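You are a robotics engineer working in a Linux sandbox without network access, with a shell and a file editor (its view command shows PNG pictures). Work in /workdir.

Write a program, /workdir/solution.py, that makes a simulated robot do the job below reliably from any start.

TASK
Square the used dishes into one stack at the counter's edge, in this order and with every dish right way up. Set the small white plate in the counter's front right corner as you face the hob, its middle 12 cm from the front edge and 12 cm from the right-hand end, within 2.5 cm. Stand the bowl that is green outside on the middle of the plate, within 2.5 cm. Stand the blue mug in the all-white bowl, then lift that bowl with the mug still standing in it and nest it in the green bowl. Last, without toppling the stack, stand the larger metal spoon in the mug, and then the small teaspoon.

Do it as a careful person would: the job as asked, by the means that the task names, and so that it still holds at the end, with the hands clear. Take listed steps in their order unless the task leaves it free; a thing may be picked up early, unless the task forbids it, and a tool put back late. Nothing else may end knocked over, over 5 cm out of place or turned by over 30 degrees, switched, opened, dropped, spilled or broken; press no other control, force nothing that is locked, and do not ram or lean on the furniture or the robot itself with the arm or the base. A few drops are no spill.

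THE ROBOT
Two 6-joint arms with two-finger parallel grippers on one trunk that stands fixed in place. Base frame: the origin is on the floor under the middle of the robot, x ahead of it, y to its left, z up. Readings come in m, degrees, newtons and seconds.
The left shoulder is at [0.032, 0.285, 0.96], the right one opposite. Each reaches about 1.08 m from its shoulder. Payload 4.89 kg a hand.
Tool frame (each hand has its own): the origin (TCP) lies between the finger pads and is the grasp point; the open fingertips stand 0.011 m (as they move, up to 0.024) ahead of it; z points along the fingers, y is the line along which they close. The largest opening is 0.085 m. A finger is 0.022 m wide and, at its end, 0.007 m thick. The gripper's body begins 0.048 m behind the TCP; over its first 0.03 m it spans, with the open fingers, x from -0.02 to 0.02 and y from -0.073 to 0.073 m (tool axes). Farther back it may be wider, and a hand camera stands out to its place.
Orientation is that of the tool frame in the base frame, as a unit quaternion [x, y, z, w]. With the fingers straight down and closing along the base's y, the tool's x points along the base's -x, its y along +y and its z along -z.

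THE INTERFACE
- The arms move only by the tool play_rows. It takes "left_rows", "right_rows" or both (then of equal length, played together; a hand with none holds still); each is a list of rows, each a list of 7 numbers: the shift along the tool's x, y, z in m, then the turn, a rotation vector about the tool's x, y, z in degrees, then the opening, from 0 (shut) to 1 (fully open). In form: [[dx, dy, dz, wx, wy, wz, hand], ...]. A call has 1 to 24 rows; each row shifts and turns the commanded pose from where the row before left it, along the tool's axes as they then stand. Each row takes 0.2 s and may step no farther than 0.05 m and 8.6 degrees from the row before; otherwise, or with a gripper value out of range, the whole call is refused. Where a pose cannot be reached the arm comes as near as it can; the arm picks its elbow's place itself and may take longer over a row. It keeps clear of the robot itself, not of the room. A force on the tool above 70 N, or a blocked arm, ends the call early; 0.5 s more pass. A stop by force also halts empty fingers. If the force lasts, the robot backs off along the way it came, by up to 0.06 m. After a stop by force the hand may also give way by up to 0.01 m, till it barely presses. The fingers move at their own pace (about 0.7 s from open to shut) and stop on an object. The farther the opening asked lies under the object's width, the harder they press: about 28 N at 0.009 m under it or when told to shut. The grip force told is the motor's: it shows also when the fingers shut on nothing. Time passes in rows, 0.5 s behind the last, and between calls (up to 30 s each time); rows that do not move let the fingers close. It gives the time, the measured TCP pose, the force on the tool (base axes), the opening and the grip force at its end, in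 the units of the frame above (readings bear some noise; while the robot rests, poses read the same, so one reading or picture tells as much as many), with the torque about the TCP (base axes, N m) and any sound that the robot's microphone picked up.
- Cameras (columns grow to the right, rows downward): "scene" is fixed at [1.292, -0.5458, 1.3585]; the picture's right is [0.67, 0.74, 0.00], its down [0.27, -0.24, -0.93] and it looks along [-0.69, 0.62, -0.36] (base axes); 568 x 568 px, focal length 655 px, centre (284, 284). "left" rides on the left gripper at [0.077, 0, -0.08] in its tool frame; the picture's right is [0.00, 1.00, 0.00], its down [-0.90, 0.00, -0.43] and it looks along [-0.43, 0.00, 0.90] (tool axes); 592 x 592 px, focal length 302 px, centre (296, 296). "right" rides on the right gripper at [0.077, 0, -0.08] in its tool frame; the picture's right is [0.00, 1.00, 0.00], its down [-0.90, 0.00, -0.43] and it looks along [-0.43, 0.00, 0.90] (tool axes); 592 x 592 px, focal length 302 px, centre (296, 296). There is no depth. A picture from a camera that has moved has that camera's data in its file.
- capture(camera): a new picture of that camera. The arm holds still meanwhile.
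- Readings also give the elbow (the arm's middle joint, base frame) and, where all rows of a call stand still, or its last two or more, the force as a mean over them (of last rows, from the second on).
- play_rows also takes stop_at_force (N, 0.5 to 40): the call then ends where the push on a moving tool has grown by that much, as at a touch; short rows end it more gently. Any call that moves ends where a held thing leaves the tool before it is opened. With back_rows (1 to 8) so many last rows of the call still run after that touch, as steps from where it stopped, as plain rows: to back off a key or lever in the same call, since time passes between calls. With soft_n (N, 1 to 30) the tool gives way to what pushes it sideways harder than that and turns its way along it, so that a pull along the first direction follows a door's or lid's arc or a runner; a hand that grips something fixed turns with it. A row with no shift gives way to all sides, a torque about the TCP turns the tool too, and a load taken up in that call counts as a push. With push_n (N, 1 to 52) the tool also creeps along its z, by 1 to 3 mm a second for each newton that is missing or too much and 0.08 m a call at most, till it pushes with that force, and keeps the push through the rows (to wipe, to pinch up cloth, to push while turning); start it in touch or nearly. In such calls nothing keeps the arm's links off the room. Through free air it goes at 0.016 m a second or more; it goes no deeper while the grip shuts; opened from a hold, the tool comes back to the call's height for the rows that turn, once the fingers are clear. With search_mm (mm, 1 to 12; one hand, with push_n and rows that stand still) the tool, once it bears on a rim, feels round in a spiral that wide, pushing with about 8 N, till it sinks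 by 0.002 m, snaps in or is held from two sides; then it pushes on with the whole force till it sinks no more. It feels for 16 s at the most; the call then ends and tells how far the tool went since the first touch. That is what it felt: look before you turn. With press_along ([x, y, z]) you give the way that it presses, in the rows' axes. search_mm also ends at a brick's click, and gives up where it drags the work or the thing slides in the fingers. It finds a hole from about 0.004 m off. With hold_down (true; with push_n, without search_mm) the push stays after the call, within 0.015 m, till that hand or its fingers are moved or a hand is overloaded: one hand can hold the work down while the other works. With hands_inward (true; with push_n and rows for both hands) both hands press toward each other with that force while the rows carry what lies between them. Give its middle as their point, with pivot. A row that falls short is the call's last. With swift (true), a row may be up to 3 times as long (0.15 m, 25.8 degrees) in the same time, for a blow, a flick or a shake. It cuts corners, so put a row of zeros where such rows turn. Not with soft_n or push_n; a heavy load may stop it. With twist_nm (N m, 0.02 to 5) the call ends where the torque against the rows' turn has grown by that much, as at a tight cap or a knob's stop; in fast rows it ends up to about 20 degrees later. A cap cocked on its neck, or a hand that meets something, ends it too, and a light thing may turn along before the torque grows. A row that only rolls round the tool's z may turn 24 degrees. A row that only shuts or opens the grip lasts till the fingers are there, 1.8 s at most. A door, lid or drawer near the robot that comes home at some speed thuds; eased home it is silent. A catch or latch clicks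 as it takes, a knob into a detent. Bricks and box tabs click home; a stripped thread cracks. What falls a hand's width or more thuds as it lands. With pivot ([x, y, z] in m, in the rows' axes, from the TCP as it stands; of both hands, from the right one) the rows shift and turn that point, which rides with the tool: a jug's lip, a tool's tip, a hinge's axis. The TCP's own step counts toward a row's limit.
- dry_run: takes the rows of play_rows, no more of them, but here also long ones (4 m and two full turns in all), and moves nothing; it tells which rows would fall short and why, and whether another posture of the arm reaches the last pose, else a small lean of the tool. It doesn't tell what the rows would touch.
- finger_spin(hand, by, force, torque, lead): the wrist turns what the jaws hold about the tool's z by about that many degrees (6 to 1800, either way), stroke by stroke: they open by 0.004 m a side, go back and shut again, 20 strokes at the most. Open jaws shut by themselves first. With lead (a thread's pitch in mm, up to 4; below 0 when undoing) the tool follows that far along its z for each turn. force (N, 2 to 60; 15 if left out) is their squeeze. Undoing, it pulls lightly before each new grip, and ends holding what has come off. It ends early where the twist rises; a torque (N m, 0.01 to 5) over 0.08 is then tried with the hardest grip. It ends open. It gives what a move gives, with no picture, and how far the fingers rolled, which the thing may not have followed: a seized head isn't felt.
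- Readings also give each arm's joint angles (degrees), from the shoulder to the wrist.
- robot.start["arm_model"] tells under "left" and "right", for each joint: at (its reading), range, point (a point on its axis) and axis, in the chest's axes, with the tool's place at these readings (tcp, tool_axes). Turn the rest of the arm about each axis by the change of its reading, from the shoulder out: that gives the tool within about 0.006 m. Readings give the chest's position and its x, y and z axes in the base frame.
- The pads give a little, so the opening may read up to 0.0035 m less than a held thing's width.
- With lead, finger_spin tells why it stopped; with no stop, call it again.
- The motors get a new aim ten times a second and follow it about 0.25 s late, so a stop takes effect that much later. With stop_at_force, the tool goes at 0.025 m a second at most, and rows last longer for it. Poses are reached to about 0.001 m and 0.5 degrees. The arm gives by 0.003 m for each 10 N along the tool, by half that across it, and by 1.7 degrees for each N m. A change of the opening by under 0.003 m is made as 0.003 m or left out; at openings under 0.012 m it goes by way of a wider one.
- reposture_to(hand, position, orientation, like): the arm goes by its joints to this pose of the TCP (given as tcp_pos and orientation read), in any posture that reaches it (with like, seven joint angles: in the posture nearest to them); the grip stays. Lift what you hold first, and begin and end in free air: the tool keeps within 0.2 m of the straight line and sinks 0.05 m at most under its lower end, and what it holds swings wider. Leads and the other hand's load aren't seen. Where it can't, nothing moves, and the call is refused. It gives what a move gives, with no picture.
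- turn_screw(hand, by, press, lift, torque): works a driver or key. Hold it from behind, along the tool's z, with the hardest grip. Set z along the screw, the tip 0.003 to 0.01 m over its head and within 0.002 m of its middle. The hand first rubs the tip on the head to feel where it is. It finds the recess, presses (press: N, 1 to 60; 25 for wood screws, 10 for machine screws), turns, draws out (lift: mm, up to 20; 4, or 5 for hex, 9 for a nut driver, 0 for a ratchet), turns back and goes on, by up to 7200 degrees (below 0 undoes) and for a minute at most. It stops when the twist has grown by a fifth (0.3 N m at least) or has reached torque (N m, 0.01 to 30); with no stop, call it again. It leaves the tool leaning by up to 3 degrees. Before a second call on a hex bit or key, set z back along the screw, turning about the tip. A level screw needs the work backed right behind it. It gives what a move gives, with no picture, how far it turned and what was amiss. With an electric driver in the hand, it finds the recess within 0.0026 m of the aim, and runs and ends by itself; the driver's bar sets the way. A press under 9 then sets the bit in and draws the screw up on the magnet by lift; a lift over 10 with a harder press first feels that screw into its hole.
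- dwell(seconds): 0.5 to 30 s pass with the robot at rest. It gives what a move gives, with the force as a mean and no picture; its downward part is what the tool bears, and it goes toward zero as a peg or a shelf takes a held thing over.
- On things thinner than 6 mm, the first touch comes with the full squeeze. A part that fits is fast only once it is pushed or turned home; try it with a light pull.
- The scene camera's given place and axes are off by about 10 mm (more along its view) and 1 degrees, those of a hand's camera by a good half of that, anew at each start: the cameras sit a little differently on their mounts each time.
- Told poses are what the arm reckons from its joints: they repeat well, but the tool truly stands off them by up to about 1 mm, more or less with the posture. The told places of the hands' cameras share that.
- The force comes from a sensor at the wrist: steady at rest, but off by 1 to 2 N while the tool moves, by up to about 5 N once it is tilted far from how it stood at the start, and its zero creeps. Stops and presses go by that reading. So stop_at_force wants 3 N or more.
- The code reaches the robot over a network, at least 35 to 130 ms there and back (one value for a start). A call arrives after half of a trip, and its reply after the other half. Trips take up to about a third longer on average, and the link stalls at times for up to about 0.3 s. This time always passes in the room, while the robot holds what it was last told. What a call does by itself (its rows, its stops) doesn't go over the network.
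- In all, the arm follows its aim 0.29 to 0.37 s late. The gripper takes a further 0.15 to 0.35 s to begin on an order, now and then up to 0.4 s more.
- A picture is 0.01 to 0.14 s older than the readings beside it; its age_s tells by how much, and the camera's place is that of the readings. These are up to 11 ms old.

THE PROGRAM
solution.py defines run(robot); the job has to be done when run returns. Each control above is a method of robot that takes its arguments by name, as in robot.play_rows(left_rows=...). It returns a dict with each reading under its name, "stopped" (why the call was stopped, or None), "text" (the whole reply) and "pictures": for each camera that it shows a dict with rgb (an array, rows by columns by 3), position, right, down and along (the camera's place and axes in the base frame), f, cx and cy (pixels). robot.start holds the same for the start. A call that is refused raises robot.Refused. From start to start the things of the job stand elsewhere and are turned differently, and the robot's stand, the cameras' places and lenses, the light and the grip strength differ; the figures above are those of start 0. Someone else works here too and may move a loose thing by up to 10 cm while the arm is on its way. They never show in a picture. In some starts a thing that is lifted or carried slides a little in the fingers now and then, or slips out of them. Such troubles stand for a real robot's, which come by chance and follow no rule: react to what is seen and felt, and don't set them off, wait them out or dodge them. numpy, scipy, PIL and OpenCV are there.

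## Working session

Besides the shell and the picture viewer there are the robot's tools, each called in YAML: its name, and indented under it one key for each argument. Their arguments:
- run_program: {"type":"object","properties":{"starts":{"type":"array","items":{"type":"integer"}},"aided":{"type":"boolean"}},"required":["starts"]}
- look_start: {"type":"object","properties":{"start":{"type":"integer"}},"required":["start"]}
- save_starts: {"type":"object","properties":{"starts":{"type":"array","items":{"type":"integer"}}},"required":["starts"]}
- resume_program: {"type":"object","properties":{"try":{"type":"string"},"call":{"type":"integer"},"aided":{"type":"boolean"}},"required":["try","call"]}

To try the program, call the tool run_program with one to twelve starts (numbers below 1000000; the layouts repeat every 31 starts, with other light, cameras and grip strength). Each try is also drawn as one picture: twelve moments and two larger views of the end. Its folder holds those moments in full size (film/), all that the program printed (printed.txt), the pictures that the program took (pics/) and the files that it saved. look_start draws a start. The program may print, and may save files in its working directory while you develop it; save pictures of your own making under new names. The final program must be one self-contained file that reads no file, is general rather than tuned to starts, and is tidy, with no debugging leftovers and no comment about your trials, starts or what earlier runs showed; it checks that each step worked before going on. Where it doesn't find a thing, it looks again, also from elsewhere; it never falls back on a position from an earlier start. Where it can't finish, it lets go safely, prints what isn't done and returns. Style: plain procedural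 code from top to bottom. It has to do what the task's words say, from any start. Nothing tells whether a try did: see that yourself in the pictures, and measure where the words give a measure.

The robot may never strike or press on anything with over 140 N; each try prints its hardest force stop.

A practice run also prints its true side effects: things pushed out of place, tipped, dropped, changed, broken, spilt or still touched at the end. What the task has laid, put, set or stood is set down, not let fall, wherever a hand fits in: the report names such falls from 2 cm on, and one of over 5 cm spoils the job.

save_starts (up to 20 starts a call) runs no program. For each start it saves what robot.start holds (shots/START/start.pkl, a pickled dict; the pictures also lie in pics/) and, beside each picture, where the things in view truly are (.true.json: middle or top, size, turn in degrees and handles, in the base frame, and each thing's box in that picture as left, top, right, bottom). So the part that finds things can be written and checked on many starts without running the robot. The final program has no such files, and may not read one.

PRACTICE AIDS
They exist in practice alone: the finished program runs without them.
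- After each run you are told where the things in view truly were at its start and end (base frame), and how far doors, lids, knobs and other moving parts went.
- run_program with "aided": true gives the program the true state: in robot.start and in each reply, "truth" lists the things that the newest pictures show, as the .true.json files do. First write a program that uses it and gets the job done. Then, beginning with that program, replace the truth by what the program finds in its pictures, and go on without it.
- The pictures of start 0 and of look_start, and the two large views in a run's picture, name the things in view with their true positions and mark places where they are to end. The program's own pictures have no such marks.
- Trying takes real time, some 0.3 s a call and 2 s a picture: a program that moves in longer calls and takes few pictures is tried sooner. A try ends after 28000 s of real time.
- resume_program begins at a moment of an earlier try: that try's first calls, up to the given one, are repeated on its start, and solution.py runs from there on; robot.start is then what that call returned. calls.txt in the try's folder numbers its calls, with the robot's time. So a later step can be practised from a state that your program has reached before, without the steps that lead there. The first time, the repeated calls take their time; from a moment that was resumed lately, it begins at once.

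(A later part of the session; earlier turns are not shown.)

```bash
cd /workdir && wc -l src/*.py && cat src/a_head.py src/b_vision.py
```

```text
   66 src/a_head.py
  278 src/b_vision.py
   91 src/c_spoons.py
  260 src/d_motion.py
  351 src/e_dishes.py
  297 src/f_stand.py
 1343 total
"""Stack a plate, two bowls, a mug and two spoons in the front right corner of the counter.

Lengths are in metres, angles in degrees and places in the base frame. A dish is known by
the middle of its rim, a spoon by the end of its handle and the heading of its head.
"""
import itertools
from types import SimpleNamespace

import cv2
import numpy as np
from scipy.optimize import least_squares
from scipy.spatial.transform import Rotation, Slerp

X, Y, UP = np.eye(3)
FLAT = X + Y
HANDS = ('left', 'right')

PLATE, GREEN, WHITE, MUG = 'plate', 'green bowl', 'white bowl', 'mug'
SPOON, TEASPOON = 'large spoon', 'teaspoon'
RADIUS = {PLATE: 0.1, GREEN: 0.0743, WHITE: 0.075, MUG: 0.0387}
HEIGHT = {PLATE: 0.02, GREEN: 0.068, WHITE: 0.068, MUG: 0.095}
BOWL_TAPER, BOWL_CURVE, WALL = 0.12, 5.5, 0.005
LENGTH = {SPOON: 0.189, TEASPOON: 0.14}
# A lying spoon from the end of its handle: place, half width and height, in thousandths of its length.
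SPOON_SHAPE = np.array([
    [0, 0, 10], [10, 23, 11], [42, 35, 15], [210, 34, 36], [320, 29, 52], [420, 24, 70], [530, 20, 83],
    [645, 19, 88], [677, 25, 82], [698, 53, 76], [720, 72, 74], [741, 86, 72], [783, 100, 70],
    [831, 105, 68], [889, 97, 66], [931, 83, 65], [974, 58, 64], [995, 30, 63], [1000, 0, 63]]) / 1000


# ---------------------------------------------------------------- geometry

def norm(vectors):
    return np.linalg.norm(vectors, axis=-1)


def dot(a, b):
    return np.sum(a * b, -1)


def unit(vectors):
    return vectors / (norm(vectors)[..., None] + 1e-12)


def turn(axis, angle):
    return Rotation.from_rotvec(np.radians(angle) * unit(np.asarray(axis, float))).as_matrix()


def heading(angle):
    angle = np.radians(angle)
    return np.stack([np.cos(angle), np.sin(angle), 0 * angle], -1)


def bearing(vector):
    return np.degrees(np.arctan2(vector[..., 1], vector[..., 0]))


def wrap(angle):
    return (angle + 180) % 360 - 180


def tool(yaw, pitch=0, roll=0):
    """Tool axes: fingers down, then swung up by pitch towards the heading yaw."""
    return turn(UP, yaw) @ turn(Y, 180 - pitch) @ turn(UP, roll)


# ---------------------------------------------------------------- cameras

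def make_view(hand, picture, opening):
    """A picture with the part that the fingers leave free and its log brightness."""
    rgb = picture['rgb'].astype(np.float32)
    smooth = cv2.GaussianBlur(rgb, (0, 0), 0.8)
    row, column = np.mgrid[:rgb.shape[0], :rgb.shape[1]]
    down = (row - picture['cy']) / picture['f']
    aside = np.abs(column - picture['cx']) / picture['f']
    between = (aside < 4.2 * opening - 0.03) & (down < 0.75)
    beside = (aside > 5.5 * opening + 0.2) & (down < 0.35)
    told = np.column_stack([picture['right'], picture['down'], picture['along']])
    return SimpleNamespace(
        hand=hand, rgb=smooth, free=((down < 0.08) | between | beside).astype(np.float32),
        white=np.log(smooth.min(2) + 12), grey=np.log(smooth.mean(2) + 12),
        told=(np.array(picture['position']), told), eye=np.array(picture['position']), axes=told,
        f=picture['f'], centre=np.array([picture['cx'], picture['cy']]) - 0.5)


def remount(view, mount):
    """Correct a view by how its camera sits: a shift and a rotation vector in camera axes."""
    eye, axes = view.told
    view.eye = eye + axes @ mount[:3]
    view.axes = axes @ Rotation.from_rotvec(mount[3:]).as_matrix()


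def project(view, points):
    local = (points - view.eye) @ view.axes
    depth = local[..., 2:]
    return np.where(depth > 0.02, view.centre + view.f * local[..., :2] / np.maximum(depth, 0.02), -99)


def on_level(view, pixels, height):
    """The points at that height which these pixels show."""
    rays = np.column_stack([(pixels - view.centre) / view.f, np.ones(len(pixels))]) @ view.axes.T
    return view.eye + rays * (height - view.eye[2]) / rays[:, 2:]


def sample(image, pixels):
    """The image's values at an array of pixels (at least 2-D), zero outside it."""
    grid = pixels.reshape(len(pixels), -1, 2).astype(np.float32)
    values = cv2.remap(image, grid, None, cv2.INTER_LINEAR)
    return values.reshape(pixels.shape[:-1] + image.shape[2:])


def seen(view, pixels):
    return sample(view.free, pixels) > 0.99


def level_grid(middle, span, height, step):
    """A square grid of points at one height: rows run along x, columns along y."""
    offsets = np.arange(-span, span + step / 2, step)
    return np.array([middle[0], middle[1], height]) + offsets[:, None, None] * X + offsets[None, :, None] * Y


def matched_pixels(views):
    """Pixels that show the same speck in two views, for all pairs of views."""
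    sift = cv2.SIFT_create(nfeatures=2500, contrastThreshold=0.012)
    found = []
    for view in views:
        image = (16 * np.sqrt(view.rgb.mean(2))).clip(0, 255).astype(np.uint8)
        points, codes = sift.detectAndCompute(image, view.free.astype(np.uint8))
        found.append((np.array([point.pt for point in points]) - 0.25, codes))
    pairs = []
    for i, j in itertools.combinations(range(len(views)), 2):
        if min(len(found[i][0]), len(found[j][0])) < 20 or norm(views[i].eye - views[j].eye) > 0.5:
            continue
        best = cv2.BFMatcher().knnMatch(found[i][1], found[j][1], k=2)
        kept = np.array([(a.queryIdx, a.trainIdx) for a, b in best if a.distance < 0.8 * b.distance])
        if len(kept) >= 12:
            pairs.append((views[i], views[j], found[i][0][kept[:, 0]], found[j][0][kept[:, 1]]))
    return pairs


def calibrate(views):
    """The counter's height and the mounts of both hand cameras, from the grain of the counter."""
    def gaps(pairs, height):
        return [(on_level(a, at_a, height) - on_level(b, at_b, height))[:, :2] for a, b, at_a, at_b in pairs]

    def misfit(guess):
        for view in views:
            remount(view, guess[1:7] if view.hand == 'left' else guess[7:])
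        return np.concatenate([np.concatenate(gaps(pairs, guess[0])).ravel() * 1000, guess[1:] * 30])

    matches = matched_pixels(views)
    if not matches:
        return None
    lowest = min(view.eye[2] for view in views)
    levels = np.arange(lowest - 0.6, lowest - 0.1, 0.005)
    top = max(levels, key=lambda z: np.exp(-(norm(np.concatenate(gaps(matches, z))) / 0.012) ** 2).sum())
    guess = np.r_[top, np.zeros(12)]
    for limit in (0.03, 0.004, 0.0015):
        pairs = []
        for (a, b, at_a, at_b), gap in zip(matches, gaps(matches, guess[0])):
            good = (norm(gap) < limit) & (norm(on_level(a, at_a, guess[0]) - a.eye) < 0.65)
            if good.sum() >= 8:
                pairs.append((a, b, at_a[good], at_b[good]))
        support = [sum(len(at_a) for a, b, at_a, _ in pairs if a.hand == b.hand == hand) for hand in HANDS]
        if min(support) < 80:
            return None
        guess = least_squares(misfit, guess, loss='cauchy', f_scale=limit * 250, x_scale=0.01).x
        misfit(guess)
    return guess[0], {'left': guess[1:7], 'right': guess[7:]}


# ---------------------------------------------------------------- finding the corner and the dishes

def find_corner(views, top):
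    """The counter's front right corner and the directions of its right-hand end and front edge."""
    step, side = 0.002, 130
    square = level_grid([0, 0], 0.45, 0, step)
    best = (0, None)
    for skew in range(-6, 7):
        grid = square @ turn(UP, skew).T + [0.55, -0.35, top]
        total, count = np.zeros((2, 2) + grid.shape[:2])
        for view in views:
            pixels = project(view, grid)
            image = cv2.blur(sample(view.grey, pixels), (3, 3))
            valid = cv2.erode(seen(view, pixels).astype(np.uint8), np.ones((9, 9), np.uint8))
            for axis in (0, 1):
                drop = np.roll(image, 2, axis) - np.roll(image, -2, axis)
                total[axis] += np.clip(drop, -0.5, 0.5) * valid
                count[axis] += valid
        edge = total / (count + 1)
        front = cv2.blur(edge[0], (side, 1), anchor=(0, 0), borderType=cv2.BORDER_CONSTANT)
        end = cv2.blur(edge[1], (1, side), anchor=(0, 0), borderType=cv2.BORDER_CONSTANT)
        score = np.sqrt(front.clip(0) * end.clip(0))
        if score.max() > best[0]:
            best = (score.max(), (grid.reshape(-1, 3)[score.argmax()], heading(skew), heading(skew + 90)))
    return best[1] if best[0] > 0.1 else None


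def rim_candidates(views, radius, height, middle, span):
    """The likeliest middles of a bright rim of this size, the best first."""
    step = radius / 30
    grid = level_grid(middle, span + radius + 0.01, height, step)
    offsets = level_grid([0, 0], 34, 0, 1)[..., :2]
    band = np.exp(-0.5 * ((norm(offsets) - 30) / 0.9) ** 2).astype(np.float32)
    band /= band.sum()
    total, count = np.zeros((2,) + grid.shape[:2])
    for view in views:
        pixels = project(view, grid)
        valid = cv2.erode(seen(view, pixels).astype(np.float32), np.ones((5, 5), np.uint8))
        valid *= norm((grid - view.eye) * FLAT) < 1.7 * (view.eye[2] - height) + radius
        slope = np.stack(np.gradient(cv2.GaussianBlur(sample(view.white, pixels), (0, 0), 0.8)), -1)
        slope *= (valid / (norm(slope) + 0.05))[..., None]
        for axis in (0, 1):
            inward = (-band * unit(offsets)[..., axis]).astype(np.float32)
            total += cv2.filter2D(slope[..., axis], -1, inward, borderType=cv2.BORDER_CONSTANT)
        count += cv2.filter2D(valid, -1, band, borderType=cv2.BORDER_CONSTANT)
    score = total / (count + 0.5)
    peaks = (score == cv2.dilate(score, np.ones((21, 21)))) & (score > 0.12)
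    peaks &= norm(grid[..., :2] - middle[:2]) < span
    return grid[peaks][np.argsort(-score[peaks])][:6]


def wall_radius(name, depth):
    """A dish's outer radius at a depth below its rim."""
    return RADIUS[name] - (name in (GREEN, WHITE)) * (BOWL_TAPER * depth + BOWL_CURVE * depth ** 2)


def ring(name, depth=0.0, margin=0.0):
    """Points round a dish at a depth (one, or one for each point), from the middle of its rim."""
    depth = np.reshape(depth, (-1, 1))
    return (wall_radius(name, depth) + margin) * heading(np.arange(0, 360, 3)) - depth * UP


def placed(points, pose):
    """Points of a dish whose pose is the middle of its rim and a small tilt about x and y in radians."""
    return pose[:3] + Rotation.from_rotvec([pose[3], pose[4], 0]).apply(points)


def relative(point, pose):
    return Rotation.from_rotvec([-pose[3], -pose[4], 0]).apply(point - pose[:3])


def white_outline(view, name, pose):
    """Where the white of a dish ends as a camera sees it: at the rim, or on the white bowl's outer wall."""
    if name != WHITE:
        return ring(name)
    eye = relative(view.eye, pose)
    beyond = np.maximum(unit(ring(name)) @ eye - RADIUS[name] - BOWL_TAPER * eye[2], 0)
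    return ring(name, np.clip(np.sqrt(eye[2] ** 2 + beyond / BOWL_CURVE) - eye[2], 0, 0.045))


def rim_edges(view, name, pose, reach):
    """Where the picture darkens outwards within reach of the outline: its points, their pixels and normals."""
    outline = white_outline(view, name, pose)
    pixels = project(view, placed(outline, pose))
    along = unit(np.roll(pixels, -1, 0) - np.roll(pixels, 1, 0))
    normals = along[:, ::-1] * [1, -1]
    normals *= np.sign(np.sum(normals * (pixels - pixels.mean(0))))
    width = np.maximum(2.0, reach * view.f / norm(placed(outline, pose) - view.eye))
    offsets = np.linspace(-1, 1, 41) * width[:, None]
    line = pixels[:, None] + offsets[..., None] * normals[:, None]
    inner, outer = (sample(view.white, line + shift * normals[:, None]) for shift in (-0.8, 0.8))
    drop = np.exp(inner) - np.exp(outer)
    index, peak = np.arange(len(pixels)), drop.argmax(1)
    visible = seen(view, line[:, ::10]).all(1) & seen(view, line[:, -1:] + 2 * normals[:, None])[:, 0]
    good = visible & (peak > 0) & (peak < 40) & ((inner - outer)[index, peak] > 0.035)
    return outline[good], line[index, peak][good], normals[good], visible.sum()


def fit_rim(views, name, middle, loose, tilt, axis=UP, least=70, pinch=None):
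    """Fit a dish's rim to the pictures. Its height may give by about loose and its tilt by tilt degrees.

    The wall of a held dish is kept in the pinch of the fingers.
    Returns its middle, its axis and the share of its outline in view (of least points in 120, if fewer
    are in view) that the pictures bear out.
    """
    start = np.r_[middle, np.cross(UP, axis)[:2]]
    stiffness = 2 / np.array([1, 1, loose, np.radians(tilt), np.radians(tilt)])

    def misfit(pose):
        return np.concatenate([dot(project(view, placed(points, pose)) - pixels, normals)
                               for view, (points, pixels, normals, _) in zip(views, edges) if len(points)])

    def off_wall(pose):
        if pinch is None:
            return 0
        point = relative(pinch, pose)
        return norm(point[:2]) - wall_radius(name, -point[2]) + WALL / 2

    def cost(pose, scale):
        off = misfit(pose) / scale
        return np.r_[np.sign(off) * np.sqrt(np.log1p(off ** 2)), (pose - start) * stiffness, off_wall(pose) * 2000]

    pose = start
    for reach, scale in ((0.008, 4.0), (0.004, 2.0), (0.002, 1.0)):
        edges = [rim_edges(view, name, pose, reach) for view in views]
        if sum(len(edge[0]) for edge in edges) < 20:
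            return SimpleNamespace(middle=np.array(middle), axis=UP, support=0.0)
        pose = least_squares(cost, pose, args=(scale,), x_scale=[1, 1, 1, 10, 10], max_nfev=20).x
    support = np.sum(np.abs(misfit(pose)) < 1.2) / max(least, sum(edge[3] for edge in edges))
    return SimpleNamespace(middle=pose[:3], axis=placed(UP, pose) - pose[:3], support=support)


def is_blue(rgb):
    return (rgb[..., 2] > 1.45 * rgb[..., 0] + 4) & (rgb[..., 2] > 1.3 * rgb[..., 1] + 3)


def is_green(rgb):
    return (rgb[..., 1] > 1.45 * rgb[..., 0] + 4) & (rgb[..., 1] > 1.3 * rgb[..., 2] + 4)


def wall_share(views, name, middle, coloured):
    """The share of a dish's outer wall that has this colour, or None if no view shows the wall."""
    points = middle + ring(name, 0.014)
    normals = unit(np.cross(np.cross(UP, ring(name)), ring(name, 0.012) - ring(name, 0.016)))
    colours = []
    for view in views:
        facing = dot(unit(view.eye - points), normals) > 0.15
        pixels = project(view, points)[:, None]
        colours.extend(coloured(sample(view.rgb, pixels))[facing & seen(view, pixels)[:, 0], 0])
    return np.mean(colours) if len(colours) >= 8 else None


def handle_bearing(views, middle, expected):
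    """The heading of the mug's handle: where it is seen, or else where the mug hides it."""
    angles = np.arange(0, 360, 4)
    bow = [(0.050, 0.019), (0.058, 0.019), (0.066, 0.024), (0.071, 0.035), (0.069, 0.05), (0.06, 0.065)]
    points = np.stack([middle + out * heading(angles) - below * UP for out, below in bow], 1)
    rim = middle + ring(MUG, margin=0.003)
    votes, count = np.zeros((2, len(angles)))
    for view in views:
        body = project(view, np.vstack([rim, rim - HEIGHT[MUG] * UP]))
        if body.min() == -99:
            continue
        clear = view.free.copy()
        cv2.fillConvexPoly(clear, cv2.convexHull(body.astype(np.int32)), 0)
        pixels = project(view, points)
        valid = sample(clear, pixels) > 0.99
        votes += (is_blue(sample(view.rgb, pixels)) & valid).sum(1)
        count += valid.sum(1)
    score = (votes + 0.6 + 0.1 * np.cos(np.radians(angles - expected))) / (count + 2)
    return angles[sum(np.roll(score, shift) for shift in (-1, 0, 1)).argmax()]
```

```bash
cd /workdir && cat src/c_spoons.py src/d_motion.py
```

```text
# ---------------------------------------------------------------- finding the spoons

def spoon_outline(name):
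    """Points round a spoon (x towards its head, z up), their outward normals, and the part of each.

    Parts 0 and 1 are the two sides of the handle, 2 and 3 those of the head.
    """
    loop = np.vstack([SPOON_SHAPE, SPOON_SHAPE[-2::-1] * [1, -1, 1]]) * LENGTH[name]
    run = np.r_[0, np.cumsum(norm(np.diff(loop, axis=0)))]
    points, before, after = (
        np.column_stack([np.interp((np.arange(80) + shift) * run[-1] / 80, run, part) for part in loop.T])
        for shift in (0.5, 0.2, 0.8))
    return points, unit(np.cross(UP, after - before)), 2 * (points[:, 0] > 0.68 * LENGTH[name]) + (points[:, 1] < 0)


def outline_contrast(view, points, normals):
    """How sharply the picture changes across an outline (0 to 1), best if darker outside, and where it shows."""
    gap = normals * norm(points - view.eye)[..., None] * 1.3 / view.f
    pixels = [project(view, points + shift * gap) for shift in (-1, 1, 3)]
    inner, outer, beyond = (sample(view.grey, at) for at in pixels)
    drop = np.maximum(inner - outer, 0.6 * (outer - inner))
    valid = seen(view, pixels[2])
    return drop / (drop + np.abs(outer - beyond) + 0.12) * valid, valid


def fit_spoon(views, name, end, yaw, reach=0.006):
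    """Fit a lying spoon to the pictures: the end of its handle, its heading and how well it fits."""
    points, normals, parts = spoon_outline(name)
    half = LENGTH[name] / 2
    middle = end + half * heading(yaw)
    steps = np.array(list(itertools.product(np.linspace(-1, 1, 9), repeat=3)))
    for size in (reach, reach / 3, reach / 9):
        yaws = yaw + np.degrees(steps[:, 2] * size / half)
        middles = middle + steps * FLAT * size
        axes = np.stack([heading(yaws), heading(yaws + 90), np.tile(UP, (len(yaws), 1))], 1)
        outline = middles[:, None] + (points - half * X) @ axes
        total, count = np.sum([outline_contrast(view, outline, normals @ axes) for view in views], 0)
        member = parts[:, None] == np.arange(4)
        score = (total @ member / np.maximum(count @ member, 0.8 * member.sum(0))).prod(1) ** 0.25
        middle, yaw = middles[score.argmax()], yaws[score.argmax()]
    return SimpleNamespace(end=middle - half * heading(yaw), yaw=wrap(yaw), score=score.max())


def spot_spoon(views, name, middle, span):
    """The best fit of a spoon that lies on the counter within span of a place on it."""
    step, pad, levels = 0.002, 52, np.array([0.004, 0.009, 0.014])
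    fields = []
    for level in levels:
        grid = level_grid(middle, span + pad * step, middle[2] + level, step)
        total, count = np.zeros(grid.shape[:2] + (2,), np.float32), 0.5
        for view in views:
            pixels = project(view, grid)
            valid = cv2.erode(seen(view, pixels).astype(np.float32), np.ones((5, 5), np.uint8))[..., None]
            slope = np.stack(np.gradient(cv2.GaussianBlur(sample(view.grey, pixels), (0, 0), 0.7)), -1)
            total += valid * slope / (norm(slope)[..., None] + 0.08)
            count = count + valid
        fields.append(np.moveaxis(total / count, -1, 0).copy())
    points, normals, parts = spoon_outline(name)
    layers = np.abs(points[:, 2:] - levels).argmin(1)
    inner = grid[pad:-pad, pad:-pad]
    size, guesses = len(inner), []
    for yaw in range(0, 360, 3):
        cells = np.rint((points - LENGTH[name] / 2 * X) @ turn(UP, yaw).T / step).astype(int) + pad
        sums = np.zeros((4, size, size), np.float32)
        for (i, j, _), (nx, ny, _), layer, part in zip(cells, (normals @ turn(UP, yaw).T).tolist(), layers, parts):
            slope = fields[layer][:, i:i + size, j:j + size]
            sums[part] -= nx * slope[0] + ny * slope[1]
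        score = (sums.clip(0) + 1).prod(0)
        guesses.append((score.max(), yaw, inner.reshape(-1, 3)[score.argmax()] - levels[-1] * UP))
    guesses.sort(key=lambda guess: -guess[0])
    fits = [fit_spoon(views, name, at - LENGTH[name] / 2 * heading(yaw), yaw) for _, yaw, at in guesses[:6]]
    return max(fits, key=lambda fit: fit.score)


def spoon_handles(view, mouth):
    """The headings of the spoons' handles in a picture from above the mug: straight edges across its rim."""
    angle, skew = np.array(list(itertools.product(range(360), range(-45, 46, 3)))).T
    shaft = 0.57 * heading(angle + skew) + 0.82 * UP
    pixels = project(view, mouth + 0.032 * heading(angle)[:, None]
                     + np.linspace(-0.04, 0.025, 30)[:, None] * shaft[:, None])
    along = unit(pixels[:, -1:] - pixels[:, :1])
    slope = sample(np.dstack(np.gradient(view.grey)[::-1]), pixels)
    edge = np.abs(dot(slope, along[..., ::-1] * [1, -1])) - 2 * np.abs(dot(slope, along))
    score = (np.clip(edge / 0.03, 0, 1) * ~is_blue(sample(view.rgb, pixels))).mean(1)
    found = []
    while score.max() > 0.65:
        found.append(angle[score.argmax()])
        score[np.abs(wrap(angle - found[-1])) < 24] = 0
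    return found


# ---------------------------------------------------------------- the arms and the room they need

SHOULDER = np.array([0.06, -0.42, 0.96])
JOINT_RANGE = np.array([[-170, 170], [-95, 112], [8, 160], [-20, 230], [12, 168], [-175, 175]])
CAMERA = np.array([0.077, 0, -0.08])
FINGERTIP = 0.0237
# The hand as balls in tool axes: x, y, z and radius. The first six are the fingers and knuckles.
HAND_BALLS = np.array([
    [0, 0.012, 0.012, 0.011], [0, -0.012, 0.012, 0.011], [0, 0.024, -0.025, 0.016], [0, -0.024, -0.025, 0.016],
    [0, 0.048, -0.063, 0.02], [0, -0.048, -0.063, 0.02], [0, 0, -0.09, 0.04], [0, 0, -0.13, 0.045],
    [0, 0, -0.18, 0.045], [0.08, 0, -0.095, 0.03]])
ARM_RADII = np.array([0.055, 0.055, 0.055, 0.045, 0.045, 0.06, 0.07, 0.055, 0.07, 0.08])
# Room left for whatever else stands at the back: from this far behind the front edge, this high.
BACK_ROOM = np.array([[0, 0], [0.29, 0.032], [0.41, 0.085], [0.41, 0.19]])


class Trouble(Exception):
    """Something went wrong that a fresh try at the step may mend."""


def posture(hand, pos, rot):
    """Joint angles for tool poses (nan out of reach), and the middles of balls that cover hand and arm."""
    flip = np.array([1, -1 if hand == 'left' else 1, 1])
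    palm = pos[..., None, :] + np.einsum('...ij,kj->...ki', rot, HAND_BALLS[:, :3])
    thumb, finger = rot[..., 0] * flip, rot[..., 2] * flip
    wrist = pos * flip - 0.242 * finger - SHOULDER
    with np.errstate(invalid='ignore'):
        swivel = bearing(wrist) - np.degrees(np.arcsin(0.134 / norm(wrist * FLAT)))
        ahead, aside = heading(swivel), heading(swivel + 90)
        dip = np.arctan2(-dot(finger, ahead), -finger[..., 2])
        out, high = dot(wrist, ahead) - 0.1 * np.cos(dip), wrist[..., 2] + 0.1 * np.sin(dip)
        bend = np.arccos((out ** 2 + high ** 2 - 0.425 ** 2 - 0.392 ** 2) / (2 * 0.425 * 0.392))
        sway = np.arccos(dot(finger, aside))
    lean = np.arctan2(out, high) - np.arctan2(0.392 * np.sin(bend), 0.425 + 0.392 * np.cos(bend))
    forward = np.cos(dip) * dot(thumb, ahead) - np.sin(dip) * thumb[..., 2]
    upward = np.sin(dip) * dot(thumb, ahead) + np.cos(dip) * thumb[..., 2]
    roll = np.arctan2(np.sin(sway) * dot(thumb, aside) + np.cos(sway) * upward, -forward)
    angles = np.degrees(np.stack([np.radians(swivel), lean, bend, lean + bend - dip, sway, roll], -1))
    elbow = 0.425 * (np.sin(lean)[..., None] * ahead + np.cos(lean)[..., None] * UP)
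    cuff, offset = out[..., None] * ahead + high[..., None] * UP, 0.136 * aside
    links = [wrist, cuff + offset, cuff, (2 * cuff + elbow) / 3, (cuff + 2 * elbow) / 3, elbow,
             elbow + offset, elbow / 2 + offset, offset, 0 * offset]
    return angles, np.concatenate([palm, (np.stack(links, -2) + SHOULDER) * flip], -2)


def other(hand):
    return HANDS[hand == 'left']


def rest_pose(hand):
    return np.array([0.4, 0.62 if hand == 'left' else -0.62, 1.2]), tool(0)


def freedom(hand, angles, balls):
    """How far postures are from the joints' ends in degrees, or -1 where the robot would touch itself."""
    radii = np.r_[HAND_BALLS[:, 3], ARM_RADII]
    idle = posture(other(hand), *rest_pose(other(hand)))[1]
    apart = norm(balls[..., :15, None, :] - idle) - radii[:15, None] - radii
    folded = norm(balls[..., :10, None, :] - balls[..., None, 13:, :]) - radii[:10, None] - radii[13:]
    spare = np.minimum(angles - JOINT_RANGE[:, 0], JOINT_RANGE[:, 1] - angles).min(-1)
    return np.where((apart.min((-1, -2)) > 0.015) & (folded.min((-1, -2)) > 0.01), spare, -1)


def obstacles(w, skip):
    """What stands on the counter, as upright cylinders: x, y, the height of the top and the radius."""
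    found = [[*rim.middle, RADIUS[name]] for name, rim in w.rim.items() if name not in skip]
    if MUG in w.rim and MUG not in skip:
        mouth = w.rim[MUG].middle
        found.append([*(mouth + 0.06 * heading(w.handle) - 0.012 * UP), 0.018])
        found += [[*(mouth + 0.055 * heading(lean) + 0.07 * UP), 0.025]
                  for name, lean in w.standing.items() if name not in skip]
    return np.array(found).reshape(-1, 4)


def gaps(w, middles, radii, depths, skip):
    """The level and the upright gap from each part to each obstacle, the counter and its back first.

    A part reaches by its radius to the sides and by its depth downwards.
    """
    things = obstacles(w, skip)
    level = np.concatenate([BACK_ROOM[:, 0] - ((middles - w.corner) @ w.inward)[..., None],
                            norm(middles[..., None, :2] - things[:, :2]) - things[:, 3]], -1)
    upright = (middles[..., 2] - depths)[..., None] - np.r_[w.top + BACK_ROOM[:, 1], things[:, 2]]
    return level - radii[:, None], upright


def body_gaps(w, balls, skip):
    """The gaps of the hand, wrist and forearm. Only the arm is kept above the tallest pots."""
    radii = np.r_[HAND_BALLS[:, 3], ARM_RADII[:5]]
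    level, upright = gaps(w, balls[..., :15, :], radii, radii, skip)
    upright[..., :8, 3] = upright[..., 9, 3] = 1
    return level, upright


def strain(w, hand, pos, rot, skip=()):
    """The cost of tool poses for being tight or awkward (inf if impossible), and their joint angles."""
    angles, balls = posture(hand, pos, rot)
    spare = freedom(hand, angles, balls)
    level, upright = body_gaps(w, balls, skip)
    upright[..., :6, :3] = upright[..., 6, 0] = 1
    room = np.maximum(level, upright).min((-1, -2))
    cost = np.clip(1 - spare / 30, 0, 1) ** 2 + np.clip(1 - room / 0.03, 0, None) ** 2
    return np.where((spare > 3) & (room > -0.012), cost, np.inf), angles


# ---------------------------------------------------------------- moving

def tcp(w, hand):
    return np.array(w.read[hand + '_tcp_pos']), Rotation.from_quat(w.read[hand + '_orientation']).as_matrix()


def sweep(start, begin, pos, rot, spin=0, bow=0):
    """Poses from one to another: turning about the upright, by spin more than needed, and bowed sideways."""
    quaternion = Rotation.from_matrix(rot @ begin.T).as_quat()
    twist = wrap(np.degrees(2 * np.arctan2(quaternion[2], quaternion[3])))
    swing = Rotation.from_matrix(turn(UP, -twist) @ rot @ begin.T).as_rotvec()
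    count = int(max(norm(pos - start) / 0.015, abs(twist + spin) / 4, np.degrees(norm(swing)) / 4)) + 2
    share = np.linspace(0, 1, count)[:, None]
    places = start + share * (pos - start) + bow * np.sin(np.pi * share) * np.cross(UP, pos - start)
    turns = Rotation.from_rotvec(np.radians(twist + spin) * share * UP) * Rotation.from_rotvec(share * swing)
    return places, turns.as_matrix() @ begin


def route(w, hand, start, begin, pos, rot):
    """The lowest way from one pose to another that leaves room under the hand and its load, or None."""
    load = w.load
    margin, skip = (0.015, load.skip) if load else (0.03, ())
    best = (np.inf, None)
    for spin, bow in itertools.product((0, 360, -360), (0, 0.12, -0.12, 0.25, -0.25)):
        places, axes = sweep(start, begin, pos, rot, spin, bow)
        level, upright = body_gaps(w, posture(hand, places, axes)[1], skip)
        lift = np.where(level < margin, margin - upright, 0).max((1, 2)).clip(0)
        cost = abs(spin) / 720 + abs(bow) / 20
        if load:
            middles = places[:, None] + np.einsum('nij,kj->nki', axes, load.parts[:, :3])
            level, upright = gaps(w, middles, load.parts[:, 3], load.parts[:, 4], skip)
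            upright[..., 3] = 1
            upright[..., 0] -= 0.015
            lift = np.maximum(lift, np.where(level < 0.012, margin - upright, 0).max((1, 2)))
            inside = np.minimum((middles - w.corner) @ w.inward, (middles - w.corner) @ w.along).mean(1)
            cost += np.clip(0.15 - inside, 0, None).mean()
        else:
            lift = np.maximum(lift, w.top + HEIGHT[MUG] + 0.045 - places[:, 2])
        index = np.arange(len(lift))
        places = places + (lift - 0.012 * np.abs(index - index[:, None])).max(1)[:, None] * UP
        places, axes = np.vstack([start, places, pos]), np.concatenate([[begin], axes, [rot]])
        angles, balls = posture(hand, places, axes)
        spare = freedom(hand, angles, balls)[3:]
        cost += places[:, 2].mean()
        if spare.min() > 0 and np.abs(np.diff(angles, axis=0)).max() < 60 and cost < best[0]:
            best = (cost, (places, axes))
    return best[1]


def play(w, hand, rows, **options):
    """Play rows; tell whether they ended at a touch. A lost load or a blocked arm is trouble."""
    for first in range(0, len(rows), 24):
        w.read = w.robot.play_rows(**{hand + '_rows': rows[first:first + 24]}, **options)
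        stopped = w.read['stopped'] or ''
        if w.load and w.load.hand == hand and ('left the tool' in stopped or w.read[hand + '_grip_width'] < 0.001):
            name = w.load.name
            lose_load(w)
            raise Trouble(f'the {name} slipped out of the fingers')
        if 'as much as was asked' in stopped:
            return True
        if stopped:
            raise Trouble(f'the {hand} arm was stopped')
    return False


def follow(w, hand, places, axes, step, touch=None):
    """Take the tool through poses by rows of up to step; tell whether a push of touch newtons ended it."""
    turns = Rotation.from_matrix(axes)
    swings = np.degrees((turns[:-1].inv() * turns[1:]).magnitude())
    effort = np.maximum(norm(np.diff(places, axis=0)) / step, swings / min(7.5, 250 * step))
    effort = np.r_[0, np.cumsum(effort + 1e-6)]
    paces = np.ones(int(effort[-1]) + 1)
    if touch is None:
        paces = np.r_[0.3, 0.65, paces[1:], 0.65, 0.3]
    marks = np.minimum(np.r_[0, np.cumsum(paces)] / paces.sum(), 1) * effort[-1]
    stops = np.column_stack([np.interp(marks, effort, part) for part in places.T])
    turns = Slerp(effort, turns)(marks)
    rows = np.column_stack([turns[:-1].inv().apply(np.diff(stops, axis=0)),
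                            (turns[:-1].inv() * turns[1:]).as_rotvec(degrees=True),
                            np.full(len(paces), w.opening[hand])])
    if play(w, hand, rows.tolist(), **({'stop_at_force': touch} if touch else {})):
        return True
    pos, rot = tcp(w, hand)
    if norm(pos - places[-1]) > 0.01 or np.trace(rot.T @ axes[-1]) < 2.99:
        raise Trouble(f'the {hand} arm fell short')
    return False


def slide(w, hand, pos, rot=None, step=0.015, touch=None):
    """Move the tool straight to a pose; tell whether it was stopped by a touch."""
    start, begin = tcp(w, hand)
    return follow(w, hand, *sweep(start, begin, pos, begin if rot is None else rot), step, touch)


def travel(w, hand, pos, rot):
    """Bring a hand to a pose over whatever lies between, with the other hand at rest."""
    if w.busy == other(hand):
        rest(w)
    w.busy = hand
    step = 0.022 if w.load else 0.04
    way = route(w, hand, *tcp(w, hand), pos, rot)
    if way is None and not (w.load and w.load.name in RADIUS):
        midway = np.array([0.55, np.clip(tcp(w, hand)[0][1], -0.3, 0.4), w.top + 0.2])
        upright = route(w, hand, *tcp(w, hand), midway, tool(bearing(midway - rest_pose(hand)[0] * Y)))
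        if upright is not None:
            follow(w, hand, *upright, step)
            way = route(w, hand, *tcp(w, hand), pos, rot)
    if way is None:
        raise Trouble(f'the {hand} arm has no way to go')
    follow(w, hand, *way, step)


def rest(w):
    """Put the working hand aside."""
    if w.busy:
        travel(w, w.busy, *rest_pose(w.busy))
        w.busy = None


def set_fingers(w, hand, opening):
    w.opening[hand] = opening
    play(w, hand, [[0, 0, 0, 0, 0, 0, opening]] * 3)


def back_off(w, hand, distance=0.045):
    pos, rot = tcp(w, hand)
    slide(w, hand, pos - distance * rot[:, 2])


def look(w, hand):
    view = make_view(hand, w.robot.capture(camera=hand)['pictures'][hand], w.read[hand + '_grip_width'])
    remount(view, w.mounts[hand])
    return view


def look_at(w, place, distance, pitch, avoid=()):
    """A picture of a place, from a heading well away from those to avoid; also that heading."""
    sight = unit(np.array([-0.15, 0, 1]))
    options = list(itertools.product(range(-180, 180, 20), (0, 12, 24)))
    rot = np.array([tool(yaw, pitch + more) for yaw, more in options])
    pos = place - rot @ (distance * sight + CAMERA)
    penalty = [more / 20 + 3 * sum(abs(wrap(yaw - used)) < 50 for used in avoid) for yaw, more in options]
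    choices = []
    for hand in HANDS:
        cost, angles = strain(w, hand, pos, rot)
        turning = np.abs(angles - posture(hand, *tcp(w, hand))[0]).max(1)
        cost = np.nan_to_num(cost + penalty + turning / 180 + (hand != w.busy), nan=np.inf, posinf=np.inf)
        choices.append((cost.min(), hand, cost.argmin()))
    cost, hand, best = min(choices)
    if np.isinf(cost):
        return None, 0
    travel(w, hand, pos[best], rot[best])
    return look(w, hand), options[best][0]
```

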